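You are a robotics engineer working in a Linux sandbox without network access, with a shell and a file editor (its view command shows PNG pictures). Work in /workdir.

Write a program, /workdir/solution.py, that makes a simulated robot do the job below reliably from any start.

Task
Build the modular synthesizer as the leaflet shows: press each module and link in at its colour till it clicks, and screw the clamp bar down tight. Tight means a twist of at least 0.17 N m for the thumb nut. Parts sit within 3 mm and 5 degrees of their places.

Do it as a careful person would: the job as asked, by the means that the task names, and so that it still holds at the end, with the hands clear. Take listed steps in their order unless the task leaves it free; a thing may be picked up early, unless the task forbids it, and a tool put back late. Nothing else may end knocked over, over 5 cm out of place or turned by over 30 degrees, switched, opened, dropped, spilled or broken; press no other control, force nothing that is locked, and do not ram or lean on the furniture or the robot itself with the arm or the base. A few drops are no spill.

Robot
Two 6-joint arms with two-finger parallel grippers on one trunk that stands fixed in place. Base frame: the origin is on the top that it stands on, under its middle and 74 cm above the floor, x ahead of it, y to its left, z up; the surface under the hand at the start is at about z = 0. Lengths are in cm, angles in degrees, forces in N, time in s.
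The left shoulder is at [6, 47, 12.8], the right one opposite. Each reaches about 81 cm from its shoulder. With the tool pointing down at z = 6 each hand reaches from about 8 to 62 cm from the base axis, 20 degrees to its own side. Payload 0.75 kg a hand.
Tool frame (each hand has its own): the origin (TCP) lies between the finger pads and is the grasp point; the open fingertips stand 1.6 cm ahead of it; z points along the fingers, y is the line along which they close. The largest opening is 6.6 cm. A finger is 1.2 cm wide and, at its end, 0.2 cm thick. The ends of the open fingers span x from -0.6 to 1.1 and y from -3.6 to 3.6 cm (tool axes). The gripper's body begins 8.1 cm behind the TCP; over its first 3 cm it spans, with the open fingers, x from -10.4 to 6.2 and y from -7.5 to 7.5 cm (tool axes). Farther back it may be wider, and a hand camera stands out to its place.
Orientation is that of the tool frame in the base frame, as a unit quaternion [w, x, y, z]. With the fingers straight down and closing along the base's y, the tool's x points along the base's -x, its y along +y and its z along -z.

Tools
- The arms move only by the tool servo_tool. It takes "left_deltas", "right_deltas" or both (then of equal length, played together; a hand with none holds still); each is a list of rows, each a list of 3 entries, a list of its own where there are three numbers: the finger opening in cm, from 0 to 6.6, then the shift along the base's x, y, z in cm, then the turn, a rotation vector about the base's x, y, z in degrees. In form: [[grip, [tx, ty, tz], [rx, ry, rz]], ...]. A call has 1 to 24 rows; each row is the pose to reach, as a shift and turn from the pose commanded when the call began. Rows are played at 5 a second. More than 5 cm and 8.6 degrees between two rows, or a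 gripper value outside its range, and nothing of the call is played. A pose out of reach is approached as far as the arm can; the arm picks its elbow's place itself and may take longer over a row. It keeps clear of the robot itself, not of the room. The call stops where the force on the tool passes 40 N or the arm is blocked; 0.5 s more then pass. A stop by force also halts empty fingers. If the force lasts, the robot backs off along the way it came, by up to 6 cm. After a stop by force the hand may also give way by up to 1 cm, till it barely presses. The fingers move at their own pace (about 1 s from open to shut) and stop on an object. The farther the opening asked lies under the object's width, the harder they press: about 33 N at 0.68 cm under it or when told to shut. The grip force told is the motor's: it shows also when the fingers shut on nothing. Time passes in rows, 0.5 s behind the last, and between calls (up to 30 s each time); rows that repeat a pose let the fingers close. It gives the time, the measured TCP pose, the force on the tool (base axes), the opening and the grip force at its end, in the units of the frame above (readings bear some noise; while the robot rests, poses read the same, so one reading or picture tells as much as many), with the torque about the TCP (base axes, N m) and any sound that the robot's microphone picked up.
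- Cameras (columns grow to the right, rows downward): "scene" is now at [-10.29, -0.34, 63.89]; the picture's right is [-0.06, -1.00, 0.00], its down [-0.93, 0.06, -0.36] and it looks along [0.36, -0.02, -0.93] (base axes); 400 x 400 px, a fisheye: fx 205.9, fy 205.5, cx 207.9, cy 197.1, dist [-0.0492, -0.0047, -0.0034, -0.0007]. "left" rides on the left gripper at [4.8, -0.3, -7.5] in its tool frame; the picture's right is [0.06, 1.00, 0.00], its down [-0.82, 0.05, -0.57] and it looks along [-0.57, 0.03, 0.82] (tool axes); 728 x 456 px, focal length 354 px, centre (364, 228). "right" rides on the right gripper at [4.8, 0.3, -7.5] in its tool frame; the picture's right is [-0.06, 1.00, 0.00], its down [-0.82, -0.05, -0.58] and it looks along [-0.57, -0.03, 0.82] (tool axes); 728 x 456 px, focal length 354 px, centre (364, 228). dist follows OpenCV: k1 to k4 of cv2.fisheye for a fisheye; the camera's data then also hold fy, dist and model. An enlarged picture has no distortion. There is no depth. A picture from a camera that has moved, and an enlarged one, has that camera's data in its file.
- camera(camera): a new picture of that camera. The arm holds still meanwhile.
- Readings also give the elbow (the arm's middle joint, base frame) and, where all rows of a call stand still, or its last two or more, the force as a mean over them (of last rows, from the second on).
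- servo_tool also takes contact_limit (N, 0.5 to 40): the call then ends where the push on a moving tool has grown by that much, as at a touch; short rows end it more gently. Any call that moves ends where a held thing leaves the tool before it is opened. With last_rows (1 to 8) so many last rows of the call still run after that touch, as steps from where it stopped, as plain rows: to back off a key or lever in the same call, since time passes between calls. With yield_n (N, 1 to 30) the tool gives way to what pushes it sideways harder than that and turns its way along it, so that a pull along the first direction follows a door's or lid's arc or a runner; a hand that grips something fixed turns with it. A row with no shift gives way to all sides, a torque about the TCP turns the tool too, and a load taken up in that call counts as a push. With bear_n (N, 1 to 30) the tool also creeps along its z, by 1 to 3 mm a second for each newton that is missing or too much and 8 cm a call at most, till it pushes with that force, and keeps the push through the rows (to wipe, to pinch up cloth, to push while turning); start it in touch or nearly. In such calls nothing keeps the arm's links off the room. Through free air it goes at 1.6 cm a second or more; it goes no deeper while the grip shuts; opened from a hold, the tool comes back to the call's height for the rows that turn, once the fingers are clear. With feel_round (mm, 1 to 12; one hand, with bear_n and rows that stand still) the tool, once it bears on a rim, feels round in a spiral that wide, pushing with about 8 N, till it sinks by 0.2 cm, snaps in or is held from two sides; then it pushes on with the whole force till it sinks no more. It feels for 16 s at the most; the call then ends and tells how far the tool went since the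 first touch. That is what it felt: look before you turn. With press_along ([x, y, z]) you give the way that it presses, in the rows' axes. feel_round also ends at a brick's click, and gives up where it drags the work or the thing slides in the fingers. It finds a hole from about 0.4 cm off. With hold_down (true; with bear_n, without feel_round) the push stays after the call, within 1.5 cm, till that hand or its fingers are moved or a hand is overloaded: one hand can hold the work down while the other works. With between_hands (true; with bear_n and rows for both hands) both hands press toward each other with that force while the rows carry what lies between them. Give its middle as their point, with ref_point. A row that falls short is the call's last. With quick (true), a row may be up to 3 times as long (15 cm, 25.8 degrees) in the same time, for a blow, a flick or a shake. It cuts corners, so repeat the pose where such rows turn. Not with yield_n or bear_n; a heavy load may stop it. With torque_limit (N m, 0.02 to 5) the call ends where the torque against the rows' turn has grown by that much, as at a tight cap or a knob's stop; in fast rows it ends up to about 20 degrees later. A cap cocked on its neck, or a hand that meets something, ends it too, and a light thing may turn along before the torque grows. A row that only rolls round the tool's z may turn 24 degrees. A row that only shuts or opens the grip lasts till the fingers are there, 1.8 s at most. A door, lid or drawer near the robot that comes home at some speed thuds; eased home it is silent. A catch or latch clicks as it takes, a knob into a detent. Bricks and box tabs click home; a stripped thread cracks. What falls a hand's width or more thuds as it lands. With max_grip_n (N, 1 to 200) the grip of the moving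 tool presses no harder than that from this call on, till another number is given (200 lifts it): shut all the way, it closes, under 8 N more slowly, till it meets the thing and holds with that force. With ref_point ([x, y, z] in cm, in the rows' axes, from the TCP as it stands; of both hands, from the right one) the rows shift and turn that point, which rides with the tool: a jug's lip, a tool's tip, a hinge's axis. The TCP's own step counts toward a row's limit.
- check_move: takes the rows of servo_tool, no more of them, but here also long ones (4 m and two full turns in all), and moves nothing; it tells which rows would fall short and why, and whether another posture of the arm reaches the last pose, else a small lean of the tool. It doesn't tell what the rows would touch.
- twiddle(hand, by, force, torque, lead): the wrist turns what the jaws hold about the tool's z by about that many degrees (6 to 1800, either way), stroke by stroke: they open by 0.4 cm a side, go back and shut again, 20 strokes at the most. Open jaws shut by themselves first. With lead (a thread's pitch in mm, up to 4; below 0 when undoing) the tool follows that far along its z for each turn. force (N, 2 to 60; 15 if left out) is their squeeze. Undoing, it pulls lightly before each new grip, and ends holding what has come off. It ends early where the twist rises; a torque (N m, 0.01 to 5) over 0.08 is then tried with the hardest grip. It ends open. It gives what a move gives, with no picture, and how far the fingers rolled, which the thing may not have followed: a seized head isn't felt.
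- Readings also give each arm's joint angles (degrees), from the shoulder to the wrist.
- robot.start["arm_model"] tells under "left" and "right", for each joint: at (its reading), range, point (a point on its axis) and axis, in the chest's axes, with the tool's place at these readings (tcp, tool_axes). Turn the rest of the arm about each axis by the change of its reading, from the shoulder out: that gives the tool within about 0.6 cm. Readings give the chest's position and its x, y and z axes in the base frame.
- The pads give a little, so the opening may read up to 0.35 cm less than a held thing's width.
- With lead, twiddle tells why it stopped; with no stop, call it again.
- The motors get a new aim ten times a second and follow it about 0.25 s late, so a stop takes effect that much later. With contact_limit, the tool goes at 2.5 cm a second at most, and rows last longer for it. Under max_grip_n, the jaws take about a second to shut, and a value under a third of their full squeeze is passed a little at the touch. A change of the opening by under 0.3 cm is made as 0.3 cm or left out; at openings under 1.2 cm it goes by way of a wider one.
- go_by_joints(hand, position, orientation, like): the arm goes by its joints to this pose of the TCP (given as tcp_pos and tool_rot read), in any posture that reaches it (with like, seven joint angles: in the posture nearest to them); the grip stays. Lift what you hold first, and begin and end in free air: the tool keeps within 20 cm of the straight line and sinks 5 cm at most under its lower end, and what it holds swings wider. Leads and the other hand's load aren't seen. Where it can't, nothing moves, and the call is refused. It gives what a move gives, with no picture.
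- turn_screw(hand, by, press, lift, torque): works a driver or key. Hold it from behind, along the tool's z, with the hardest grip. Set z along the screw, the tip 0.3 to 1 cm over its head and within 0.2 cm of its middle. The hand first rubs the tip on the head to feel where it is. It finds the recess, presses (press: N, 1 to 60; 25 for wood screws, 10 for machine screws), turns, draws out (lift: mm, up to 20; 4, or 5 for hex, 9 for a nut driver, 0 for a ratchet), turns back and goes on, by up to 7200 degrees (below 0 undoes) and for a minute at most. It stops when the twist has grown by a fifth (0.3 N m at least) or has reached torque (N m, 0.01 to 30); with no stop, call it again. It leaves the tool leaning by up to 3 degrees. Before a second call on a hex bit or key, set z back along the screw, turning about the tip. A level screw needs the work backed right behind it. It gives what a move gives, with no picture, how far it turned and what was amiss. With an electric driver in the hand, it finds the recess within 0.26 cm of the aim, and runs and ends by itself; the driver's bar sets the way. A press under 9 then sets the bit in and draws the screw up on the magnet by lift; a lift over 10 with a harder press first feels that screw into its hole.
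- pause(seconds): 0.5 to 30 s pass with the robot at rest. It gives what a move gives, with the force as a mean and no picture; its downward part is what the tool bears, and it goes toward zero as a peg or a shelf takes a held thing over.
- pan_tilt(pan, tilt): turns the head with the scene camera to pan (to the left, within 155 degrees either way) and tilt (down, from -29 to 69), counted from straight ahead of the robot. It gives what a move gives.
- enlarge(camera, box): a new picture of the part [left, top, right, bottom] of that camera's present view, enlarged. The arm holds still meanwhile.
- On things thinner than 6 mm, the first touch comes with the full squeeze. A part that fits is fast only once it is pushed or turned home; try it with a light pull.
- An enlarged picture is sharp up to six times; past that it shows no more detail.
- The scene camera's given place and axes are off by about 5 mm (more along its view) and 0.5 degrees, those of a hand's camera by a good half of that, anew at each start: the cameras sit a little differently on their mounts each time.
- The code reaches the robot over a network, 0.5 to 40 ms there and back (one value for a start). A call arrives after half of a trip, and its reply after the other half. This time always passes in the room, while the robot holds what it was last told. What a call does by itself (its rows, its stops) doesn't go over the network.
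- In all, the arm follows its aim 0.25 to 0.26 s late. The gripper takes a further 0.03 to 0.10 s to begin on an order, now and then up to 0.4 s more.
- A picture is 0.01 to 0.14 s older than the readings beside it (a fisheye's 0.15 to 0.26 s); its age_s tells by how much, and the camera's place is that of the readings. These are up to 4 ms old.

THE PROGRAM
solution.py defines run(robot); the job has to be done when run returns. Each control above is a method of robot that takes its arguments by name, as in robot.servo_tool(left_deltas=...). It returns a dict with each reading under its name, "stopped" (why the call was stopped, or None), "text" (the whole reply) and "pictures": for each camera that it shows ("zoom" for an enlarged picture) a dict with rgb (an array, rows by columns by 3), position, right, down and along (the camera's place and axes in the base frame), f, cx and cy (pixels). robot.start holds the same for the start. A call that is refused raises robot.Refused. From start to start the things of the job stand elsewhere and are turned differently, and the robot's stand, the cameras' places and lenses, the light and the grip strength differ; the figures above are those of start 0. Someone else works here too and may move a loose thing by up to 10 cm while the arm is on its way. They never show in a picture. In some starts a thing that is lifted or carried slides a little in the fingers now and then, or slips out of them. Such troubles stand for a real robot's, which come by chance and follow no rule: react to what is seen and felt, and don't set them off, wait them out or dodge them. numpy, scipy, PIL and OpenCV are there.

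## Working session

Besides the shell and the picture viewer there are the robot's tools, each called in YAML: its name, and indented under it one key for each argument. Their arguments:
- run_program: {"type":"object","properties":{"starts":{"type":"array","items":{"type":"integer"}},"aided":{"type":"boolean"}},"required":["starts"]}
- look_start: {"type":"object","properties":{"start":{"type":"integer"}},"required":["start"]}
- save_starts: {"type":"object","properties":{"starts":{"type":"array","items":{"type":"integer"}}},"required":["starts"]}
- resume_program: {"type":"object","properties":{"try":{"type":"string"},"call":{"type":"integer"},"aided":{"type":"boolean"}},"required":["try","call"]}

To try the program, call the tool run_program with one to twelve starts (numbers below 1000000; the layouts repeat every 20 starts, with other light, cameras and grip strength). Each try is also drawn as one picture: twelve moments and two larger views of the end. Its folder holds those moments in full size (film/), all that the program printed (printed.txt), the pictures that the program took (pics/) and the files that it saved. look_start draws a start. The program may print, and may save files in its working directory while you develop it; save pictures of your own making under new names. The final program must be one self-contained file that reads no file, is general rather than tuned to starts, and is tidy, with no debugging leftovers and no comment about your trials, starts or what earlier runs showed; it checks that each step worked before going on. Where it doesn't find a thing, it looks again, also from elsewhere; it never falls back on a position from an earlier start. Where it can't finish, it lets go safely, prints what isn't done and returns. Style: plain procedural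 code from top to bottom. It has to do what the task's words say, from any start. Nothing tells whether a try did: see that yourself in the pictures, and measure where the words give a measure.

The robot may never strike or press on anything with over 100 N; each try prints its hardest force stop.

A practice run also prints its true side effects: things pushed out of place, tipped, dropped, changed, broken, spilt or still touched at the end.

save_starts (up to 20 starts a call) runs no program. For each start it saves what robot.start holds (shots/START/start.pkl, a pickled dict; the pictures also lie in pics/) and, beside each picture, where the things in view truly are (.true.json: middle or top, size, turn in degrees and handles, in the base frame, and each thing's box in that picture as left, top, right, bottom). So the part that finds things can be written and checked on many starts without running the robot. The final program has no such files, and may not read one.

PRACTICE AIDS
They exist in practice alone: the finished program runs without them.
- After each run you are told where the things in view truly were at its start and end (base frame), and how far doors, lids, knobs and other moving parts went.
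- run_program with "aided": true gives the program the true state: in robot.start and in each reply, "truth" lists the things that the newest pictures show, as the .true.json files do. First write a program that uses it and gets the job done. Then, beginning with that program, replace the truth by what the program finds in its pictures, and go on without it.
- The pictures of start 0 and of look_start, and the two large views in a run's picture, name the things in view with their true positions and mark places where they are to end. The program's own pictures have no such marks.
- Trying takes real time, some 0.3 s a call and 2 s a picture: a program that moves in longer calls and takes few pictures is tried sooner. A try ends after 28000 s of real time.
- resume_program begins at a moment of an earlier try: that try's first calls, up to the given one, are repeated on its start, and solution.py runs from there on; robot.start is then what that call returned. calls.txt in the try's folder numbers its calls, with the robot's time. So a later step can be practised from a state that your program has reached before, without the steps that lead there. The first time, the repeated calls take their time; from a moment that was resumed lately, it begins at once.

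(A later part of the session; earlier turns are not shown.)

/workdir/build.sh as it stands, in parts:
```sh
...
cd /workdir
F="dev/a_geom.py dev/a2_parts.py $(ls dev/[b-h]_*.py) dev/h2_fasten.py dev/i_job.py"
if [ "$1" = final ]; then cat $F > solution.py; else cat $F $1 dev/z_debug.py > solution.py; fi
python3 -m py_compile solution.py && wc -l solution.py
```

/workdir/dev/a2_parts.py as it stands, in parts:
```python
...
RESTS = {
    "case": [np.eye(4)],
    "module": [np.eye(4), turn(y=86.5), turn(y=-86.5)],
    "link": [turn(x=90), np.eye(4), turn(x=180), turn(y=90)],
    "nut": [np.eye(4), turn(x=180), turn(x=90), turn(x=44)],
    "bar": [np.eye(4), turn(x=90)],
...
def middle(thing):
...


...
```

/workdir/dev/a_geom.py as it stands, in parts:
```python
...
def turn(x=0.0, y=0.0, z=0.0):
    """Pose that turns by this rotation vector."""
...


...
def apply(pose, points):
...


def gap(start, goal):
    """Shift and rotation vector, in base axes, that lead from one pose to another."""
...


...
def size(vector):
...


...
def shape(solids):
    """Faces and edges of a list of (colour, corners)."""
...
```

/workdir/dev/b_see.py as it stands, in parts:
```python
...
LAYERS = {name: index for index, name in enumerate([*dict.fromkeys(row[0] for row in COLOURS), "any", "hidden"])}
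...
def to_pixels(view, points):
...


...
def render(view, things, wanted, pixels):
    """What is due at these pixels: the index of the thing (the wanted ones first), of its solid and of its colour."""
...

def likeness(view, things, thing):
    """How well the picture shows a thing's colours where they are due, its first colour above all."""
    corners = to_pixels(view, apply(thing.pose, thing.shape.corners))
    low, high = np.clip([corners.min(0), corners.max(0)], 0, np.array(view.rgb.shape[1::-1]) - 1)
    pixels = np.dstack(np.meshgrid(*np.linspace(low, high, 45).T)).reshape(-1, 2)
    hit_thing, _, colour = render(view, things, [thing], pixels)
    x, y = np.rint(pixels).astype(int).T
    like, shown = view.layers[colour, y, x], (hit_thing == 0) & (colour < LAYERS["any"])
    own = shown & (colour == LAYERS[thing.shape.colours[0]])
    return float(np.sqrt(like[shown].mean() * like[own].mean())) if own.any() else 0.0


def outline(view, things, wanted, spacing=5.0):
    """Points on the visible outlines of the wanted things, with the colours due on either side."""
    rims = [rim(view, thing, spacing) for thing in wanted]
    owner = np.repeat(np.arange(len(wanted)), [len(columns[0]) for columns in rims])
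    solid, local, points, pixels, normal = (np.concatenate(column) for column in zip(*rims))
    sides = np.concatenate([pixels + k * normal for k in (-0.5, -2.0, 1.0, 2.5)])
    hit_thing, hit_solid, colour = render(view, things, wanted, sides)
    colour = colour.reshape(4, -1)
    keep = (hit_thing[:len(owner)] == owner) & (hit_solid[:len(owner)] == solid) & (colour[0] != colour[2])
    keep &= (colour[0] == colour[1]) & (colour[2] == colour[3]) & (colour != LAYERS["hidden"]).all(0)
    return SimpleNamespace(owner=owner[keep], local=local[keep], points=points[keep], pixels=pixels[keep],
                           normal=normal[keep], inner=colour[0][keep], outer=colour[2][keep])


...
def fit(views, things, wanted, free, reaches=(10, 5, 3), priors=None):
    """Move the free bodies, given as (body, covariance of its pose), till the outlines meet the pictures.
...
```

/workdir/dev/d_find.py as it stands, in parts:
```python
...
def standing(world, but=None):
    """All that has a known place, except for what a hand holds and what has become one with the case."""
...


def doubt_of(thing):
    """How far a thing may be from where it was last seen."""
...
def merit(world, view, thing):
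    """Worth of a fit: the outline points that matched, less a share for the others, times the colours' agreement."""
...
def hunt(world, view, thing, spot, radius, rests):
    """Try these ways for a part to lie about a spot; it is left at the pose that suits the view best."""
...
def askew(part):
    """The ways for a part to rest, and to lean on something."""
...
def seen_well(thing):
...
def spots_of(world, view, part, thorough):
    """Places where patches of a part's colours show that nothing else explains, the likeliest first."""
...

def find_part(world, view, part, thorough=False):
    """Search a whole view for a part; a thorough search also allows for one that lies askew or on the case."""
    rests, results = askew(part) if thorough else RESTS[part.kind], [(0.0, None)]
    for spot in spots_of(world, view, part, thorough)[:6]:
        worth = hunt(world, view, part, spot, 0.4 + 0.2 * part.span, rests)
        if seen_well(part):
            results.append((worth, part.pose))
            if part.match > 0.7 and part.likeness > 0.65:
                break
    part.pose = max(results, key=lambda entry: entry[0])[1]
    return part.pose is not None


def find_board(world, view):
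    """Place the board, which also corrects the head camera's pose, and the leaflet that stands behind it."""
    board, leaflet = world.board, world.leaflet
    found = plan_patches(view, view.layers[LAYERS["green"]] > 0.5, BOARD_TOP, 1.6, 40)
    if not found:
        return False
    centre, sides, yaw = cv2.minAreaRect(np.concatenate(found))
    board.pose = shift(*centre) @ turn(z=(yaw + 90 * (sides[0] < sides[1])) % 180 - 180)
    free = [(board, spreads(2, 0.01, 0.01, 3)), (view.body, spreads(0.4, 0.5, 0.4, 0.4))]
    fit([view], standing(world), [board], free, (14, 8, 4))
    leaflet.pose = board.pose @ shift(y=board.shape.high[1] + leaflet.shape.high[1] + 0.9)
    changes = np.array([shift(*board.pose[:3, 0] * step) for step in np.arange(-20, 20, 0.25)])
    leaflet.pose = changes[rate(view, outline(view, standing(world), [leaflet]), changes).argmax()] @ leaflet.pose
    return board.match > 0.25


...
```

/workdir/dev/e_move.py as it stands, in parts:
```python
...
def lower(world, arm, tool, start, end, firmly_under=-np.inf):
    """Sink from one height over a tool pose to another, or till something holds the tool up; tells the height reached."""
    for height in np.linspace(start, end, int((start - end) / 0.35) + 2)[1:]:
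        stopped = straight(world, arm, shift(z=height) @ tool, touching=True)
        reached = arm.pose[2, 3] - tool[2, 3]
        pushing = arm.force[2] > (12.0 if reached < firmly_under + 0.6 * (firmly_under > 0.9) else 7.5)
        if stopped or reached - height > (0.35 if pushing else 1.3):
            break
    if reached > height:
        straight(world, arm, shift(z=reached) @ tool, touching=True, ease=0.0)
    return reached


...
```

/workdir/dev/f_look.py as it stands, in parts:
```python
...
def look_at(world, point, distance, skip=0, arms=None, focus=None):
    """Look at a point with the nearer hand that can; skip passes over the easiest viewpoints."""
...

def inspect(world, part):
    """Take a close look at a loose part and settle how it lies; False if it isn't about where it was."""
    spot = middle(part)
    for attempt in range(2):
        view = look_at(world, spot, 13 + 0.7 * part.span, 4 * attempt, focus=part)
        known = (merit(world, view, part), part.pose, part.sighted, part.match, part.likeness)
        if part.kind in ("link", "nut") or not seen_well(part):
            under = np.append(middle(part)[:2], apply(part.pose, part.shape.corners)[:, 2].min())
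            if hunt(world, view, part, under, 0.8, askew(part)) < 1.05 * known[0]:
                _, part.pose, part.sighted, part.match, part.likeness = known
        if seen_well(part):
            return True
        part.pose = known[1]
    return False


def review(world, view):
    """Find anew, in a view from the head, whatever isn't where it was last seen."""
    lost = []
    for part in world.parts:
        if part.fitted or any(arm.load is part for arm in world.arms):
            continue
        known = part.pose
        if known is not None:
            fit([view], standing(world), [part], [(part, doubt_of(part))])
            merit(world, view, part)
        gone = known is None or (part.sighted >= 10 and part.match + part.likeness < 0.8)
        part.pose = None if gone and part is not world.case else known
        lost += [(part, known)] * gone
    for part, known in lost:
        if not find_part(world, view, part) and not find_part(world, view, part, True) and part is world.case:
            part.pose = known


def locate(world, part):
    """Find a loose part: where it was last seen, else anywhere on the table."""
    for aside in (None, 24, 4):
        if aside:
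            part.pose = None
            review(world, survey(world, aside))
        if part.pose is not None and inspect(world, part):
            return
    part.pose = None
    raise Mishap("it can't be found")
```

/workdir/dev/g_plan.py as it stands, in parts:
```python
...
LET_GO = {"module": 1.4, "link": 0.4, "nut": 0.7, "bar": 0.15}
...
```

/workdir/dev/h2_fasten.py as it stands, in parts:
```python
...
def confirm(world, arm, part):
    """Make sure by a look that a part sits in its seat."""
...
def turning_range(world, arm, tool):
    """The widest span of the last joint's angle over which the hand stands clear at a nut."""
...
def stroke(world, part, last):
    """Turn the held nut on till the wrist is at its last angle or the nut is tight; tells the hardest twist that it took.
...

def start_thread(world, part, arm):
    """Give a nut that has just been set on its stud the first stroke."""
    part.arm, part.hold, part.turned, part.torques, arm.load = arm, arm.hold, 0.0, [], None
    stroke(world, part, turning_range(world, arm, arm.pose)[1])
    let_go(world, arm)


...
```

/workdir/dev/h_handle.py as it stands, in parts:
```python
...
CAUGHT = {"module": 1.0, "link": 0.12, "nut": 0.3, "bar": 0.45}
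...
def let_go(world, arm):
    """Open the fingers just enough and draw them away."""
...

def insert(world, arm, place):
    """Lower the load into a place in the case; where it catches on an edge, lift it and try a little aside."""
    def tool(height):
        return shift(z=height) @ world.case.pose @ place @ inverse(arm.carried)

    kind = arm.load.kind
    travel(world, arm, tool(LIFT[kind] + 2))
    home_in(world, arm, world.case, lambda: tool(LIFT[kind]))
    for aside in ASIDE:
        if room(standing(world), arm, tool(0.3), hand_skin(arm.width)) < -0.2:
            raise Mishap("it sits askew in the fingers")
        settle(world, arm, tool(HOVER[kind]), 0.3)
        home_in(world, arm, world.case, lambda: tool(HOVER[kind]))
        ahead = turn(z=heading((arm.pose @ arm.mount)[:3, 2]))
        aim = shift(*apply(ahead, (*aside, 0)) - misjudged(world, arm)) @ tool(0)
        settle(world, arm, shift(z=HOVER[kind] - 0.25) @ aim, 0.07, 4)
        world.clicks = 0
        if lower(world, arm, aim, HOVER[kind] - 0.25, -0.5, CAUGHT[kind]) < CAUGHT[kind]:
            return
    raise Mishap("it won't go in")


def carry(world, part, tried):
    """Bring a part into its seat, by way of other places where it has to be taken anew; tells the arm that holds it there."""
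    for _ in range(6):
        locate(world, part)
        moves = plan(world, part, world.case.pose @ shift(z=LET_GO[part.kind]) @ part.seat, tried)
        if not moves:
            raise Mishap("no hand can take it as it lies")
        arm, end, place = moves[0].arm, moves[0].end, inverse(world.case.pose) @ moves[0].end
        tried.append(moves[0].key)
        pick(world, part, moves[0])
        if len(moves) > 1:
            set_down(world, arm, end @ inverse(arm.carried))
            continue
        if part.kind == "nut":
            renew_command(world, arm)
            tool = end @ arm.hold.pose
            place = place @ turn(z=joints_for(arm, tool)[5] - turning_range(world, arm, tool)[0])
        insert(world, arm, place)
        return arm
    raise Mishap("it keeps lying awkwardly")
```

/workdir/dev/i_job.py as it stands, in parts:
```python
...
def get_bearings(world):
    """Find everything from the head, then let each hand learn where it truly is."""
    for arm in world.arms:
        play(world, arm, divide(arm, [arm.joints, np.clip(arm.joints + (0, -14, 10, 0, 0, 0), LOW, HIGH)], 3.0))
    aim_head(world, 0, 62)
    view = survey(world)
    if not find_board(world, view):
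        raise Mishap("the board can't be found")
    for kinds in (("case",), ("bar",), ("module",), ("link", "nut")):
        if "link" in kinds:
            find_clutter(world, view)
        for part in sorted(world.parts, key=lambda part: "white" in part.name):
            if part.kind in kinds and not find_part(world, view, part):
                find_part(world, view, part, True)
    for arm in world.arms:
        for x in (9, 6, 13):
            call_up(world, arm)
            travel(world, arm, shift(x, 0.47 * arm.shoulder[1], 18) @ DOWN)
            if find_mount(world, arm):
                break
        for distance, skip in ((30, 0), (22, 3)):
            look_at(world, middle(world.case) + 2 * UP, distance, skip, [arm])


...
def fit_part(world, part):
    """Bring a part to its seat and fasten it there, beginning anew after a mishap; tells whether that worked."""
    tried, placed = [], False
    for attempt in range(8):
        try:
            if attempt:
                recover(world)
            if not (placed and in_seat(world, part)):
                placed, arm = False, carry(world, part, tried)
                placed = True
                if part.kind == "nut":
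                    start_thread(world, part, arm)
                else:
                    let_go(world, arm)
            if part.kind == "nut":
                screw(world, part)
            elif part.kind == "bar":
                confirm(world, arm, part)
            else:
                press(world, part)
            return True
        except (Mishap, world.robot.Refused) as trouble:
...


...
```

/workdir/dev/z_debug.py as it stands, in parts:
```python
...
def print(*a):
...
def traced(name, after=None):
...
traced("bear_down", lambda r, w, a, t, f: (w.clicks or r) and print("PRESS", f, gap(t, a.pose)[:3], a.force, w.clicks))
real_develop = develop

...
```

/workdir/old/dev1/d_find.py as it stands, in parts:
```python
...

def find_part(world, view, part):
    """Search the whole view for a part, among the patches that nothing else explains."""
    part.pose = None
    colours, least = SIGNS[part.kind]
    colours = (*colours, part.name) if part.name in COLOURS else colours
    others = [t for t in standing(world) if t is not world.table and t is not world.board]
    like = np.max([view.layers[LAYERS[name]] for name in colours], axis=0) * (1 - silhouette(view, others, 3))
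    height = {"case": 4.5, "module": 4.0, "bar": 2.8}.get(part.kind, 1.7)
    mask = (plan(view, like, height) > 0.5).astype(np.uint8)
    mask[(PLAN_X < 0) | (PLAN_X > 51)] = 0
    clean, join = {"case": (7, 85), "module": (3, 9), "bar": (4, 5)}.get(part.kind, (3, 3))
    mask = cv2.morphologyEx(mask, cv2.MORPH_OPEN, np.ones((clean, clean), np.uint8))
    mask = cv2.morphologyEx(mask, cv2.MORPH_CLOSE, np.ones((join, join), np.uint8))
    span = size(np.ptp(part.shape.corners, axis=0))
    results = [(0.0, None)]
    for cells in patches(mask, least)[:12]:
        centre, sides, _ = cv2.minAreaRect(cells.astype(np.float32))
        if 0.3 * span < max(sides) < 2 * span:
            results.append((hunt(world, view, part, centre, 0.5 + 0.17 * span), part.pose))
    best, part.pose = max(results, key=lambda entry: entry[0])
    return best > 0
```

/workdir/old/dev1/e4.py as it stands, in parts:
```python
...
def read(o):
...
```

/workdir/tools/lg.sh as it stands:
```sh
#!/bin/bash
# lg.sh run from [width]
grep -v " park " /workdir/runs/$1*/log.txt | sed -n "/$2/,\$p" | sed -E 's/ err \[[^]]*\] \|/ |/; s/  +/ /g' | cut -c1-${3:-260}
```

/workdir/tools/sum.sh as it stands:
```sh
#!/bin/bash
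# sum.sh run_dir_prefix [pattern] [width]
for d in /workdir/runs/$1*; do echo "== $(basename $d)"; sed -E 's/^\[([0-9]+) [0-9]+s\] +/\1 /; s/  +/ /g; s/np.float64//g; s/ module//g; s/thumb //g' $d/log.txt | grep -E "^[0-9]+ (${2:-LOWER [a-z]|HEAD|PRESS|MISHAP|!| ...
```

View /workdir/view/a.png

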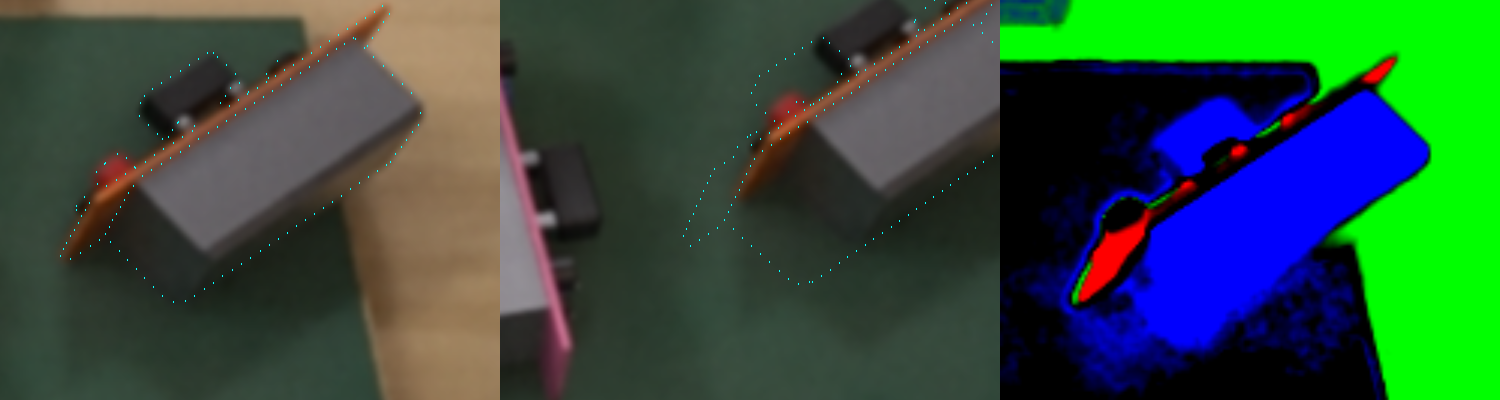

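```bash
cd /workdir && cp -r dev old/dev_ctx5 && python3 - <<'EOF'
import re
def sub(f, a, b, n=1):
    s=open(f).read(); assert s.count(a)>=1, (f,a); open(f,'w').write(s.replace(a,b) if n==0 else s.replace(a,b,n))
s=open('dev/b_see.py').read()
a=s.index('def likeness('); b=s.index('def outline(')
s=s[:a]+'''def sample(view, things, thing, pose, count):
    """A grid of pixels over a thing at some pose: whether it is due there, the colour due and how like that it looks."""
    corners = to_pixels(view, apply(thing.pose, thing.shape.corners))
    low, high = np.clip([corners.min(0), corners.max(0)], 0, np.array(view.rgb.shape[1::-1]) - 1)
    pixels = np.dstack(np.meshgrid(*np.linspace(low, high, count).T)).reshape(-1, 2)
    others = [other for other in things if other is not thing]
    hit_thing, _, colour = render(view, others, [SimpleNamespace(shape=thing.shape, pose=pose)], pixels)
    x, y = np.rint(pixels).astype(int).T
    return hit_thing == 0, colour, view.layers[colour, y, x]


def likeness(view, things, thing):
    """How well the picture shows a thing's colours where they are due, its first colour above all."""
    due, colour, like = sample(view, things, thing, thing.pose, 45)
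    shown, own = due & (colour < LAYERS["any"]), due & (colour == LAYERS[thing.shape.colours[0]])
    return float(np.sqrt(like[shown].mean() * like[own].mean())) if own.any() else 0.0


def favour(view, things, thing, rival):
    """From -1 to 1: how much better a thing's pose suits the picture than a rival pose, where the two differ."""
    (_, colour, like), (_, other, unlike) = (sample(view, things, thing, pose, 100) for pose in (thing.pose, rival))
    differ = (colour != other) & (np.maximum(colour, other) < LAYERS["any"])
    return float((like - unlike)[differ].sum() / (differ.sum() + 30))


'''+s[b:]
open('dev/b_see.py','w').write(s)

s=open('dev/d_find.py').read()
a=s.index('def find_part('); b=s.index('def find_board(')
s=s[:a]+'''def find_part(world, view, part):
    """Search a whole view for a part: first lying as usual, then also askew or on the case."""
    results = [(0.0, None, False)]
    for thorough, rests in ((False, RESTS[part.kind]), (True, askew(part))):
        for spot in spots_of(world, view, part, thorough)[:6]:
            worth = hunt(world, view, part, spot, 0.4 + 0.2 * part.span, rests)
            if part.sighted >= 10 and min(part.match, part.likeness) > 0.38:
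                results.append((worth, part.pose, seen_well(part)))
            if part.match > 0.7 and part.likeness > 0.65:
                break
        _, part.pose, sure = max(results, key=lambda entry: entry[0])
        if sure:
            break
    return part.pose is not None


def tell_ends(world, view, part):
    """Only its jacks and knobs show which way round a module lies: turn it to suit them; False if they don't show."""
    if part.kind != "module":
        return True
    verdict = favour(view, standing(world), part, part.pose @ turn(z=180))
    if verdict < 0:
        part.pose = part.pose @ turn(z=180)
        fit([view], standing(world), [part], [(part, doubt_of(part))], (5, 3))
    return abs(verdict) > 0.15


'''+s[b:]
open('dev/d_find.py','w').write(s)

s=open('dev/f_look.py').read()
a=s.index('def inspect('); b=s.index('def locate(')
s=s[:a]+'''def inspect(world, part):
    """Take a close look at a loose part and settle how it lies; False if it isn't about where it was."""
    spot, glimpsed = middle(part), False
    for attempt in range(4):
        view = look_at(world, spot, 13 + 0.7 * part.span, 4 * attempt, focus=part)
        plain = tell_ends(world, view, part)
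        known = (merit(world, view, part), part.pose, part.sighted, part.match, part.likeness)
        if part.kind in ("link", "nut") or not seen_well(part):
            under = np.append(middle(part)[:2], apply(part.pose, part.shape.corners)[:, 2].min())
            if hunt(world, view, part, under, 0.8, askew(part)) < 1.05 * known[0] or not seen_well(part):
                _, part.pose, part.sighted, part.match, part.likeness = known
            plain = tell_ends(world, view, part)
        glimpsed |= seen_well(part)
        if (seen_well(part) and plain) or (attempt and not glimpsed):
            break
    return glimpsed


def review(world, view):
    """Find anew, in a view from the head, whatever isn't where it was last seen."""
    lost = []
    for part in world.parts:
        if part.fitted or any(arm.load is part for arm in world.arms):
            continue
        known = part.pose
        if known is not None:
            fit([view], standing(world), [part], [(part, doubt_of(part))])
            merit(world, view, part)
            part.pose = known
        if known is None or (part.sighted >= 10 and part.match + part.likeness < 0.8):
            lost.append((part, known))
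            part.pose = known if part is world.case else None
    for part, known in lost:
        if not find_part(world, view, part) and part is world.case:
            part.pose = known


'''+s[b:]
open('dev/f_look.py','w').write(s)

sub('dev/i_job.py','''            if part.kind in kinds and not find_part(world, view, part):
                find_part(world, view, part, True)
''','''            if part.kind in kinds:
                find_part(world, view, part)
''')
sub('dev/i_job.py','''        merit(world, view, part)
        miss = gap(world.case.pose @ part.seat, part.pose)
        if seen_well(part) and size(miss[:2]) < 0.4 and miss[2] < LET_GO[part.kind] + 0.25 and size(miss[3:5]) < 8:''','''        tell_ends(world, view, part)
        merit(world, view, part)
        miss = gap(world.case.pose @ part.seat, part.pose)
        if seen_well(part) and size(miss[:2]) < 0.4 and miss[2] < LET_GO[part.kind] + 0.25 and size(miss[3:]) < 10:''')
sub('dev/i_job.py','''                placed, arm = False, carry(world, part, tried)
                placed = True
                if part.kind == "nut":
                    start_thread(world, part, arm)
                else:
                    let_go(world, arm)
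''','''                placed = False
                carry(world, part, tried)
                placed = True
                if part.kind == "nut":
                    start_thread(world, part)
                let_go(world, part.arm)
''')
sub('dev/i_job.py','confirm(world, arm, part)','confirm(world, part.arm, part)')
sub('dev/h2_fasten.py','''def start_thread(world, part, arm):
    """Give a nut that has just been set on its stud the first stroke."""
    part.arm, part.hold, part.turned, part.torques, arm.load = arm, arm.hold, 0.0, [], None
    stroke(world, part, turning_range(world, arm, arm.pose)[1])
    let_go(world, arm)
''','''def start_thread(world, part):
    """Give a nut that has just been set on its stud the first stroke."""
    arm = part.arm
    part.hold, part.turned, part.torques, arm.load = arm.hold, 0.0, [], None
    stroke(world, part, turning_range(world, arm, arm.pose)[1])
''')
sub('dev/h_handle.py','''taken anew; tells the arm that holds it there."""''','''taken anew; the hand keeps hold."""''')
sub('dev/h_handle.py','''        insert(world, arm, place)
        return arm
''','''        part.arm = arm
        return insert(world, arm, place)
''')
sub('dev/h_handle.py','-0.5, CAUGHT[kind]) < CAUGHT[kind]','-0.5, 1.6 * CAUGHT[kind]) < CAUGHT[kind]')
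sub('dev/e_move.py','(12.0 if reached < firmly_under + 0.6 * (firmly_under > 0.9) else 7.5)','(12.0 if reached < firmly_under else 7.5)')
sub('dev/z_debug.py','real_develop = develop','traced("favour", lambda r, v, t, p, *a: print("favour", p.name, round(r, 2)))\nreal_develop = develop')
EOF
./build.sh
```

```text
1831 solution.py
```

run_program:
  starts: [0,3,12,4]
  aided: true

```text
start 0: the program ran to its end; ended at 1530 s after 1260 calls; force stops 0; side effects: none; picture: runs/019_start0/film.png
truly, at the start (base frame, cm): synthesizer case middle [33.3, 2.9, 4.5], turned -90.0 degrees; clamp bar middle [20.8, -17.6, 2.4], turned -90.0 degrees; orange oscillator module middle [36.3, -26.0, 2.9], turned -144.0 degrees; purple filter module middle [35.4, 20.5, 2.9], turned 75.0 degrees; white amplifier module middle [38.8, 30.6, 2.9], turned 56.0 degrees; pink output module middle [31.6, -12.4, 2.9], turned 98.0 degrees; red shorting link middle [9.7, 20.0, 0.6], turned 174.0 degrees; blue shorting link middle [10.6, 25.8, 0.6], turned 124.0 degrees; synthesizer kit board middle [30.8, 2.9, 1.0], turned -90.0 degrees; yellow kids t-shirt middle [31.2, 47.7, 2.7], its own corners (two of the hem, then the upper outer ends) [[24.3, 49.2, 0.1], [37.8, 58.7, 0.7], [38.8, 45.0, 0.2], [31.0, 46.4, 0.1]], the middle of its top edge [37.4, 44.9, 0.6], 20% lying open; synthesizer leaflet middle [54.5, -0.9, 13.3], turned -90.0 degrees
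truly, at the end (base frame, cm): synthesizer case middle [33.2, 3.0, 4.5], turned -90.0 degrees; clamp bar middle [38.9, 3.1, 6.1], turned 90.0 degrees; orange oscillator module middle [33.2, 8.6, 4.9], turned -90.0 degrees; purple filter module middle [33.2, 4.9, 4.9], turned -90.0 degrees; white amplifier module middle [33.2, 1.2, 4.9], turned -90.0 degrees; pink output module middle [33.3, -2.5, 4.9], turned -90.0 degrees; thumb nut middle [38.9, 12.1, 7.3], turned -126.0 degrees; red shorting link middle [9.7, 20.0, 0.6], turned 174.0 degrees; blue shorting link middle [10.6, 25.8, 0.6], turned 124.0 degrees; yellow kids t-shirt middle [31.2, 47.7, 2.7], its own corners (two of the hem, then the upper outer ends) [[24.3, 49.2, 0.1], [37.8, 58.7, 0.7], [38.8, 45.0, 0.2], [31.0, 46.4, 0.1]], the middle of its top edge [37.4, 44.9, 0.6], 20% lying open
left thumb nut: it doesn't get tight
left thumb nut: it doesn't get tight
left thumb nut: it doesn't get tight
left thumb nut: it doesn't get tight
left thumb nut: it doesn't get tight
left thumb nut: it doesn't get tight
left thumb nut: it doesn't get tight
left thumb nut: it doesn't get tight
Not done: left thumb nut, right thumb nut, blue link, yellow link, red link
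! calls 1260 cpu 101

start 3: the program ran to its end; ended at 1797 s after 1440 calls; force stops 0; side effects: none; picture: runs/019_start3/film.png
truly, at the start (base frame, cm): synthesizer case middle [33.3, -7.1, 4.5], turned -90.0 degrees; clamp bar middle [20.8, -27.6, 2.4], turned -90.0 degrees; orange oscillator module middle [30.3, -38.3, 2.9], turned 54.0 degrees; purple filter module middle [34.3, 9.9, 4.1], turned -92.0 degrees; white amplifier module middle [36.2, 16.1, 2.9], turned 98.0 degrees; pink output module middle [35.4, -27.9, 2.9], turned 78.0 degrees; thumb nut middle [14.4, -23.9, 0.8], turned 47.0 degrees; red shorting link middle [22.5, 10.0, 1.7], turned 166.0 degrees; blue shorting link middle [14.5, 27.6, 0.6], turned -56.0 degrees; synthesizer kit board middle [30.8, -7.1, 1.0], turned -90.0 degrees; synthesizer leaflet middle [54.2, -8.6, 13.3], turned -89.0 degrees; yellow kids t-shirt middle [31.2, 37.7, 2.7], its own corners (two of the hem, then the upper outer ends) [[24.3, 39.2, 0.1], [37.8, 48.7, 0.7], [38.8, 35.0, 0.2], [31.0, 36.4, 0.1]], the middle of its top edge [37.4, 34.9, 0.6], 20% lying open
truly, at the end (base frame, cm): synthesizer case middle [32.4, -6.5, 4.5], turned -84.0 degrees; clamp bar middle [38.0, -5.8, 6.1], turned 96.0 degrees; orange oscillator module middle [31.8, -1.0, 4.9], turned -85.0 degrees; purple filter module middle [32.2, -4.7, 4.9], turned -84.0 degrees; white amplifier module middle [32.6, -8.4, 4.9], turned -84.0 degrees; pink output module middle [32.9, -12.0, 4.9], turned -84.0 degrees; thumb nut middle [37.1, 3.0, 7.3], turned 147.0 degrees; red shorting link middle [22.5, 10.1, 1.7], turned 166.0 degrees; yellow shorting link middle [22.3, 6.9, 2.4], turned -90.0 degrees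; blue shorting link middle [14.5, 27.6, 0.6], turned -56.0 degrees; yellow kids t-shirt middle [31.2, 37.7, 2.7], its own corners (two of the hem, then the upper outer ends) [[24.3, 39.2, 0.1], [37.8, 48.7, 0.7], [38.8, 35.0, 0.2], [31.0, 36.4, 0.1]], the middle of its top edge [37.4, 34.9, 0.6], 20% lying open
right thumb nut: the fingers missed it
right thumb nut: it doesn't get tight
right thumb nut: it doesn't get tight
right thumb nut: it doesn't get tight
right thumb nut: it doesn't get tight
right thumb nut: it doesn't get tight
right thumb nut: it doesn't get tight
right thumb nut: it doesn't get tight
Not done: right thumb nut, blue link, yellow link, red link
! calls 1440 cpu 86

start 12: the program ran to its end; ended at 1744 s after 1400 calls; force stops 0; side effects: none; picture: runs/019_start12/film.png
truly, at the start (base frame, cm): synthesizer case middle [33.5, -5.6, 4.5], turned 91.0 degrees; clamp bar middle [20.8, -27.6, 2.4], turned -90.0 degrees; orange oscillator module middle [39.9, -35.9, 2.9], turned -122.0 degrees; purple filter module middle [34.3, 9.9, 4.1], turned -92.0 degrees; white amplifier module middle [36.2, 16.9, 2.9], turned 88.0 degrees; pink output module middle [34.3, -24.1, 4.1], turned -93.0 degrees; red shorting link middle [19.0, 12.3, 1.7], turned 107.0 degrees; yellow shorting link middle [11.7, 7.5, 0.6], turned -88.0 degrees; blue shorting link middle [24.0, 23.5, 1.7], turned 35.0 degrees; synthesizer kit board middle [30.8, -7.1, 1.0], turned -90.0 degrees; synthesizer leaflet middle [53.9, -7.1, 13.3], turned -90.0 degrees; yellow kids t-shirt middle [31.2, 37.7, 2.7], its own corners (two of the hem, then the upper outer ends) [[24.3, 39.2, 0.1], [37.8, 48.7, 0.7], [38.8, 35.0, 0.2], [31.0, 36.4, 0.1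]], the middle of its top edge [37.4, 34.9, 0.6], 20% lying open
truly, at the end (base frame, cm): synthesizer case middle [33.0, -6.0, 4.5], turned 92.0 degrees; clamp bar middle [27.3, -6.1, 6.1], turned -88.0 degrees; orange oscillator module middle [33.2, -11.5, 4.9], turned 92.0 degrees; purple filter module middle [33.0, -7.8, 4.9], turned 92.0 degrees; white amplifier module middle [32.9, -4.1, 4.9], turned 92.0 degrees; pink output module middle [32.7, -0.4, 4.9], turned 92.0 degrees; thumb nut middle [26.9, 2.8, 7.3], turned 105.0 degrees; thumb nut middle [27.6, -15.2, 7.3], turned 87.0 degrees; red shorting link middle [37.8, -9.5, 6.9], turned 92.0 degrees; blue shorting link middle [37.5, -2.1, 6.9], turned 95.0 degrees; yellow kids t-shirt middle [31.2, 37.7, 2.7], its own corners (two of the hem, then the upper outer ends) [[24.3, 39.2, 0.1], [37.8, 48.7, 0.7], [38.8, 35.0, 0.2], [31.0, 36.4, 0.1]], the middle of its top edge [37.4, 34.9, 0.6], 20% lying open
blue link: it has slipped in the fingers
All parts are fitted.
! calls 1400 cpu 81

start 4: the program ran to its end; ended at 1475 s after 1199 calls; force stops 0; side effects: none; picture: runs/019_start4/film.png
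truly, at the start (base frame, cm): synthesizer case middle [33.3, -7.1, 4.5], turned -90.0 degrees; clamp bar middle [20.8, -27.6, 2.4], turned -90.0 degrees; orange oscillator module middle [25.2, -39.4, 2.9], turned -1.0 degrees; purple filter module middle [34.3, 9.9, 4.1], turned -92.0 degrees; white amplifier module middle [36.5, 20.1, 2.9], turned 75.0 degrees; pink output module middle [32.7, -21.6, 2.9], turned 84.0 degrees; red shorting link middle [11.6, 17.8, 0.6], turned 147.0 degrees; yellow shorting link middle [22.3, 6.9, 2.4], turned -90.0 degrees; blue shorting link middle [19.3, 23.9, 1.7], turned -15.0 degrees; synthesizer kit board middle [30.8, -7.1, 1.0], turned -90.0 degrees; synthesizer leaflet middle [54.8, -4.8, 13.3], turned -90.0 degrees; yellow kids t-shirt middle [31.2, 37.7, 2.7], its own corners (two of the hem, then the upper outer ends) [[24.3, 39.2, 0.1], [37.8, 48.7, 0.7], [38.8, 35.0, 0.2], [31.0, 36.4, 0.1]], the middle of its top edge [37.4, 34.9, 0.6], 20% lying open
truly, at the end (base frame, cm): synthesizer case middle [32.6, -6.8, 4.5], turned -87.0 degrees; clamp bar middle [38.3, -6.6, 6.1], turned 93.0 degrees; orange oscillator module middle [32.3, -1.3, 4.9], turned -87.0 degrees; purple filter module middle [32.5, -5.0, 4.9], turned -87.0 degrees; white amplifier module middle [32.7, -8.7, 4.9], turned -87.0 degrees; pink output module middle [33.0, -12.4, 4.9], turned -87.0 degrees; thumb nut middle [37.8, 2.5, 7.3], turned 104.0 degrees; thumb nut middle [38.8, -15.5, 7.3], turned 94.0 degrees; red shorting link middle [27.7, -3.4, 6.9], turned 92.0 degrees; yellow shorting link middle [28.0, -7.1, 6.9], turned -87.0 degrees; blue shorting link middle [28.1, -10.7, 6.9], turned 92.0 degrees; yellow kids t-shirt middle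 [31.2, 37.7, 2.7], its own corners (two of the hem, then the upper outer ends) [[24.3, 39.2, 0.1], [37.8, 48.7, 0.7], [38.8, 35.0, 0.2], [31.0, 36.4, 0.1]], the middle of its top edge [37.4, 34.9, 0.6], 20% lying open
All parts are fitted.
! calls 1199 cpu 75
```

```bash
cd /workdir && tools/sum.sh 019_start0 'STROKE|range|MISHAP|LOWER .*nut|HEAD .*nut' 170 | head -40; tools/sum.sh 019_start4 'STROKE|range|MISHAP' 170 | head -50
```

```text
== 019_start0
484 range left ((-25.0), (155.0))
493 HEAD left nut [-0. -0.] 4/1.00 case 723/0.70 err [ 1.1 -0.68 -0.25] tilt 0/173 err [ 1.03 -0.65 -1.18] tilt 0/0
503 LOWER left nut 0.31 [0.01 0.03] F -0.7
510 HEAD left nut [-0. -0.] 5/0.80 case 742/0.67 err [ 1.12 -0.7 -0.2 ] tilt 1/172 err [ 1.06 -0.69 -1.18] tilt 0/0
520 LOWER left nut 0.2 [ 0.27 -0.1 ] F 3.4
520 range left ((-165.0), (155.0))
530 STROKE 180 0.01 idle 0.115 w 2.33 grip 33.3 case [34.36 2.21] -90.4
532 range left ((-25.0), (155.0))
555 STROKE 360 0.06 idle 0.12 w 2.33 grip 33.0 case [34.36 2.25] -90.5
577 STROKE 540 0.02 idle 0.12 w 2.29 grip 32.6 case [34.38 2.31] -90.5
593 STROKE 720 0.04 idle 0.12 w 2.33 grip 32.9 case [34.4 2.3] -90.3
609 STROKE 900 0.0 idle 0.12 w 2.33 grip 33.1 case [34.39 2.32] -90.4
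630 STROKE 1080 0.03 idle 0.12 w 2.33 grip 32.4 case [34.38 2.36] -90.4
648 STROKE 1260 0.04 idle 0.12 w 2.37 grip 33.2 case [34.38 2.34] -90.4
666 STROKE 1440 0.01 idle 0.12 w 2.33 grip 32.9 case [34.39 2.32] -90.3
686 STROKE 1620 0.01 idle 0.12 w 2.33 grip 32.5 case [34.37 2.33] -90.2
706 STROKE 1800 0.03 idle 0.12 w 2.33 grip 33.0 case [34.37 2.34] -90.2
726 STROKE 1980 0.02 idle 0.12 w 2.33 grip 32.7 case [34.35 2.36] -90.3
744 STROKE 2160 0.03 idle 0.12 w 2.33 grip 32.5 case [34.36 2.38] -90.2
763 STROKE 2340 0.02 idle 0.12 w 2.33 grip 33.3 case [34.35 2.34] -90.3
782 STROKE 2520 0.03 idle 0.12 w 2.33 grip 33.3 case [34.36 2.36] -90.3
801 STROKE 2700 0.02 idle 0.12 w 2.33 grip 33.3 case [34.38 2.37] -90.2
821 STROKE 2880 0.03 idle 0.12 w 2.33 grip 32.9 case [34.36 2.38] -90.3
840 STROKE 3060 0.01 idle 0.12 w 2.33 grip 33.3 case [34.36 2.37] -90.2
860 STROKE 3240 0.03 idle 0.12 w 2.33 grip 33.1 case [34.36 2.35] -90.2
876 STROKE 3419 0.02 idle 0.12 w 2.33 grip 32.7 case [34.42 2.33] -89.8
892 STROKE 3599 0.03 idle 0.12 w 2.33 grip 32.8 case [34.36 2.36] -90.1
911 STROKE 3779 0.01 idle 0.12 w 2.33 grip 33.0 case [34.34 2.35] -90.2
932 STROKE 3959 0.01 idle 0.12 w 2.33 grip 33.1 case [34.36 2.37] -90.1
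959 STROKE 4139 0.02 idle 0.12 w 2.33 grip 33.1 case [34.36 2.38] -90.1
961 MISHAP it doesn't get tight
975 range left ((-15.0), (155.0))
997 STROKE 4309 0.02 idle 0.12 w 2.37 grip 33.0 case [34.3 2.26] -90.1
999 MISHAP it doesn't get tight
1013 range left ((-15.0), (155.0))
1034 STROKE 4479 0.02 idle 0.12 w 2.41 grip 33.2 case [34.3 2.24] -90.1
1036 MISHAP it doesn't get tight
1050 range left ((-15.0), (155.0))
1080 STROKE 4649 0.02 idle 0.12 w 2.37 grip 33.1 case [34.28 2.19] -90.2
== 019_start4
433 range left ((-35.0), (155.0))
462 range left ((-165.0), (155.0))
473 STROKE 190 0.05 idle 0.1 w 2.33 grip 33.1 case [33.94 -6.72] -89.9
475 range left ((-35.0), (155.0))
501 STROKE 380 0.04 idle 0.105 w 2.33 grip 32.8 case [33.97 -6.68] -89.8
522 STROKE 570 0.03 idle 0.11 w 2.38 grip 32.8 case [33.86 -6.58] -89.1
542 STROKE 760 0.05 idle 0.11 w 2.35 grip 33.0 case [33.8 -6.55] -88.4
563 STROKE 950 0.03 idle 0.11 w 2.31 grip 33.1 case [33.68 -6.5 ] -87.8
582 STROKE 1140 0.06 idle 0.11 w 2.38 grip 32.8 case [33.59 -6.45] -86.9
599 STROKE 1330 0.04 idle 0.11 w 2.35 grip 33.2 case [33.52 -6.42] -86.5
616 STROKE 1520 0.04 idle 0.11 w 2.31 grip 32.7 case [33.49 -6.41] -86.3
633 STROKE 1710 0.02 idle 0.11 w 2.38 grip 33.1 case [33.47 -6.38] -86.3
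656 STROKE 1900 0.02 idle 0.11 w 2.33 grip 33.5 case [33.47 -6.42] -86.3
676 STROKE 2090 0.03 idle 0.11 w 2.33 grip 32.6 case [33.48 -6.42] -86.1
693 STROKE 2280 0.02 idle 0.11 w 2.38 grip 32.9 case [33.46 -6.41] -86.1
716 STROKE 2418 0.34 idle 0.11 [0.16 0.19 0.17 0.18 0.46 0.45] w 2.35 grip 33.2 case [33.45 -6.41] -86.1
738 range right ((-165.0), (155.0))
779 STROKE 321 0.03 idle 0.1 w 2.31 grip 33.1 case [33.29 -6.37] -86.7
781 range right ((-165.0), (25.0))
806 STROKE 510 0.04 idle 0.1 w 2.36 grip 32.9 case [33.26 -6.37] -86.7
827 STROKE 700 0.03 idle 0.105 w 2.31 grip 32.6 case [33.26 -6.39] -86.7
847 STROKE 890 0.03 idle 0.105 w 2.38 grip 32.7 case [33.24 -6.33] -86.9
864 STROKE 1080 0.04 idle 0.105 w 2.38 grip 32.6 case [33.24 -6.36] -86.7
883 STROKE 1270 0.05 idle 0.105 w 2.31 grip 33.6 case [33.22 -6.39] -86.7
902 STROKE 1460 0.05 idle 0.105 w 2.36 grip 33.4 case [33.25 -6.38] -86.7
919 STROKE 1650 0.04 idle 0.105 w 2.38 grip 33.1 case [33.23 -6.39] -86.7
943 STROKE 1840 0.06 idle 0.105 w 2.31 grip 32.5 case [33.21 -6.39] -87.0
967 STROKE 2030 0.05 idle 0.105 w 2.36 grip 33.0 case [33.22 -6.42] -86.9
982 STROKE 2178 0.26 idle 0.105 [0.1 0.09 0.14 0.16 0.39 0.33] w 2.4 grip 32.8 case [33.21 -6.41] -86.9
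```

```bash
cd /workdir && for r in 0 3; do tools/lg.sh 019_start$r "fit_part left" 200 | grep -E "hunt|plan|inspect" | head -8; done; tools/sum.sh 019_start3 'STROKE|range|MISHAP' 170 | head -22; grep -E "favour" runs/019*/log.txt | awk '{print $4,$6}' | tr '\n' ';'
```

```text
== 019_start3
467 range left ((-165.0), (155.0))
487 range left ((-35.0), (155.0))
505 STROKE 321 0.02 idle 0.15 w 2.3 grip 32.7 case [33.4 -6.64] -90.4
507 range left ((-35.0), (155.0))
530 STROKE 511 0.04 idle 0.15 w 2.37 grip 32.8 case [33.39 -6.62] -90.2
556 STROKE 701 0.03 idle 0.15 w 2.37 grip 33.0 case [33.28 -6.5 ] -88.9
579 STROKE 891 0.04 idle 0.15 w 2.3 grip 33.3 case [33.3 -6.48] -88.8
596 STROKE 1080 0.01 idle 0.15 w 2.37 grip 32.9 case [33.29 -6.47] -88.8
618 STROKE 1270 0.02 idle 0.15 w 2.37 grip 32.8 case [33.3 -6.43] -88.7
642 STROKE 1460 0.05 idle 0.15 w 2.3 grip 32.8 case [33.29 -6.42] -88.4
668 STROKE 1649 0.03 idle 0.15 w 2.3 grip 32.8 case [33.05 -6.33] -87.0
688 STROKE 1840 0.04 idle 0.15 w 2.37 grip 32.8 case [32.91 -6.31] -86.0
709 STROKE 2030 0.01 idle 0.15 w 2.34 grip 33.4 case [32.74 -6.26] -85.1
729 STROKE 2178 0.34 idle 0.15 [0.15 0.14 0.11 0.2 0.44 0.53] w 2.34 grip 33.5 case [32.64 -6.22] -84.5
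755 range right ((-165.0), (25.0))
774 range right ((-165.0), (5.0))
784 STROKE 171 0.02 idle 0.085 w 2.37 grip 32.6 case [32.51 -6.01] -84.0
786 range right ((-165.0), (25.0))
809 STROKE 361 0.04 idle 0.1 w 2.3 grip 33.2 case [32.52 -6.02] -84.0
817 MISHAP the fingers missed it
833 range right ((-165.0), (25.0))
orange 0.53;orange 0.26;purple 0.69;purple 0.69;white 0.72;white 0.74;pink 0.55;orange 0.69;orange 0.58;purple 0.71;white 0.57;pink 0.45;orange -0.49;purple 0.74;white 0.62;pink 0.46;orange 0.32;orange 0.6;purple 0.71;white 0.56;pink 0.45;
```

```bash
cd /workdir && sed -i 's|sed -n "/$2/,\\$p" \| sed -E .s/ err \\\[\[^\]\]\*\\\] \\\|/ \|/; s/  +/ /g.|XX|' tools/lg.sh; cat > tools/lg.sh <<'EOF'
#!/bin/bash
# lg.sh run from [width]
sed -E 's/ err \[[^]]*\] \|/ |/; s/  +/ /g; s/ [0-9]+s\]/]/; s/ module//g; s/thumb //g' /workdir/runs/$1*/log.txt | sed -n "/$2/,\$p" | cut -c1-${3:-260}
EOF
for r in 0 3; do tools/lg.sh 019_start$r "fit_part left" 200 | grep -E "hunt|plan|inspect|nut [0-9]" | head -7; done; tools/lg.sh 019_start3 "fit_part right" 230 | head -50 | grep -v settle | cut -c1-230 | head -32
```

```text
[456] inspect left nut
[465] look left True | left nut 54/0.74 err [ 1.06 -0.53 0.07] tilt 4/180; red link 34/0.76 err [ 1.06 -0.16 0.07] tilt 87/90
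[465] hunt left nut 14 [15.44 7.46 0.85] tilt 1 55/0.71/0.62
[465] plan l w2.5 l0 (4/0) from [15.42 7.43 -0.03] t4 to [40.13 11.13 7.22]
[470] look left True | case 105/0.58 err [ 1.04 -0.72 -1.18] tilt 0/0; left nut 66/0.76 err [ 0.85 -0.46 -0.08] tilt 3/180
[473] look left True | case 81/0.51 err [ 0.98 -0.7 -1.18] tilt 0/0; left nut 66/0.77 err [ 0.85 -0.46 -0.12] tilt 4/180
[476] look left True | case 75/0.44 err [ 0.93 -0.69 -1.18] tilt 0/0; left nut 66/0.73 err [ 0.85 -0.46 -0.15] tilt 4/180; red link 19/0.74 err [ 1.06 -0.16 0.07] tilt 87/90
[415] inspect left nut
[418] look right True | case 14/0.93 err [ 0.08 0.45 -1.17] tilt 0/0; left nut 51/0.98 err [0.11 0.48 0.09] tilt 1/0
[418] hunt left nut 34 [ 14.51 -23.43 0.88] tilt 2 51/0.98/0.97
[418] plan r w2.5 l0 (1/0) from [ 14.51 -23.41 -0.01] t1 to [11. 0. 0.01] > l w2.5 l0 (0/0) from [11. 0. 0.01] t0 to [39.09 2.34 7.23]
[422] look right True | left nut 67/0.99 err [0.11 0.49 0.14] tilt 1/0; right nut 15/1.00 err [-0.11 0.55 0.16] tilt 3/180
[425] look right True | left nut 66/0.98 err [0.11 0.5 0.16] tilt 1/0; right nut 14/1.00 err [-0.11 0.55 0.16] tilt 3/180
[430] look right True | left nut 49/0.86 err [0.07 0.52 0.13] tilt 1/1 | carried [-0.05 0. -0.05 0.18 -0.16 -0.25] w 2.34 like 0.93
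[732] fit_part right nut
[732] carry right nut 
[732] locate right nut
[732] inspect right nut
[740] look right True | right nut 54/0.80 err [0.11 0.52 0.03] tilt 3/180
[740] hunt right nut 19 [ 14.82 -13.89 0.88] tilt 5 55/0.84/0.66
[740] plan r w2.5 l0 (5/0) from [ 14.91 -13.9 -0.02] t5 to [ 39.19 -14.63 7.22]
[740] pick right nut 
[745] look right True | case 181/0.74 err [ 0.19 0.28 -1.17] tilt 0/0; right nut 66/0.77 err [-0.02 0.35 -0.09] tilt 5/180
[747] look right True | case 176/0.74 err [ 0.2 0.28 -1.17] tilt 0/0; right nut 66/0.80 err [ 0.04 0.34 -0.15] tilt 3/180
[749] look right True | case 154/0.84 err [ 0.21 0.29 -1.17] tilt 0/0; right nut 65/0.80 err [ 0.04 0.33 -0.15] tilt 3/180
[754] look right True | case 67/0.70 err [ 0.2 0.31 -1.17] tilt 0/0; right nut 49/0.73 err [ 0.12 0.32 -0.29] tilt 1/179 | carried [-0.06 0. 0.06 0.04 2.99 0.09] w 2.37 like 0.85
[755] range right (np.float64(-165.0), np.float64(25.0))
[755] insert right 
[760] look right True | case 415/0.61 err [ 0.13 0.47 -1.17] tilt 0/0; right nut 50/0.64 err [ 0.19 0.53 -0.17] tilt 0/180 | carried [-0.05 0.01 0.05 0.16 3.51 0.04] w 2.37 like 0.88
[763] look right True | case 407/0.56 err [ 0.14 0.48 -1.17] tilt 0/0; right nut 48/0.60 err [ 0.23 0.55 -0.09] tilt 0/179 | carried [-0.04 0.01 0.03 -0.12 3.72 -0.06] w 2.37 like 0.86
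[765] look right True | case 357/0.59 err [ 0.11 0.49 -1.17] tilt 0/0; right nut 47/0.72 err [ 0.24 0.5 -0.12] tilt 0/179 | carried [-0.04 0.01 0.03 -0.5 3.98 -0.04] w 2.37 like 0.84
[766] HEAD right nut [-0. 0.] 11/0.36 case 794/0.79 err [ 0.24 0.5 -0.12] tilt 0/179 err [ 0.11 0.49 -1.17] tilt 0/0
[774] LOWER right nut -0.46 [ 0.08 -0.06] F 2.9
[774] range right (np.float64(-165.0), np.float64(5.0))
[784] STROKE 171 0.02 idle 0.085 w 2.37 grip 32.6 case [32.51 -6.01] -84.0
[786] screw right nut
[786] range right (np.float64(-165.0), np.float64(25.0))
[792] look right True | case 389/0.64 err [ 0.09 0.49 -1.17] tilt 0/0; right nut 63/0.41 err [0.13 0.54 0.65] tilt 0/180
[794] look right True | case 366/0.67 err [ 0.13 0.47 -1.17] tilt 0/0; right nut 70/0.39 err [0.11 0.54 0.65] tilt 0/180
[797] look right True | case 344/0.69 err [ 0.12 0.48 -1.17] tilt 0/0; right nut 85/0.25 err [0.14 0.51 0.65] tilt 0/180
[809] STROKE 361 0.04 idle 0.1 w 2.3 grip 33.2 case [32.52 -6.02] -84.0
[814] look right True | case 330/0.71 err [ 0.12 0.49 -1.17] tilt 0/0; right nut 80/0.21 err [0.13 0.52 0.65] tilt 0/180
[816] look right True | case 348/0.70 err [ 0.1 0.49 -1.17] tilt 0/0; right nut 80/0.28 err [0.13 0.53 0.6 ] tilt 0/180
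[817] MISHAP the fingers missed it
[817] right nut: the fingers missed it
[817] recover 
```

```bash
cd /workdir && cat > /tmp/crop.py <<'EOF'
import cv2,sys,glob,numpy as np
def raw(run,call):
    # the picture taken at a call
    cams=[l.split() for l in open(f'/workdir/runs/{run}/calls.txt')]
    n=sum(1 for c in cams[:call] if c[3] in('camera','enlarge'))
    fs=sorted(f for f in glob.glob(f'/workdir/runs/{run}/pics/*.png') if not f.split('/')[-1].startswith('000'))
    fs.sort(key=lambda f:int(f.split('/')[-1].split('_')[0]))
    return fs[n-1]
if __name__=='__main__':
    ims=[]
    for run,call in (('019_start0',465),('019_start3',418),('019_start3',740),('019_start3',749),('019_start3',425),('019_start3',754)):
        f=raw(run,call); print(f); im=cv2.imread(f); o=cv2.imread(f'/workdir/runs/{run}/L{call:04d}.jpg')
        hsv=cv2.cvtColor(im,cv2.COLOR_BGR2HSV); m=((hsv[...,0]>14)&(hsv[...,0]<26)&(hsv[...,1]>160)).astype(np.uint8)
        n,l,st,c=cv2.connectedComponentsWithStats(m); k=1+np.argmax(st[1:,4]/(50+np.abs(c[1:,0]-364))); x,y=c[k].astype(int); x=np.clip(x,60,660); y=np.clip(y,60,390)
        ims.append(np.vstack([cv2.resize(i[y-60:y+60,x-60:x+60],(260,260),interpolation=cv2.INTER_CUBIC) for i in (im,o)]))
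    cv2.imwrite('/workdir/view/a.png',np.hstack(ims))
EOF
cp /tmp/crop.py tools/crop.py; python3 tools/crop.py
```

```text
/workdir/runs/019_start0/pics/507_left.png
/workdir/runs/019_start3/pics/461_right.png
/workdir/runs/019_start3/pics/794_right.png
/workdir/runs/019_start3/pics/803_right.png
/workdir/runs/019_start3/pics/468_right.png
/workdir/runs/019_start3/pics/808_right.png
```

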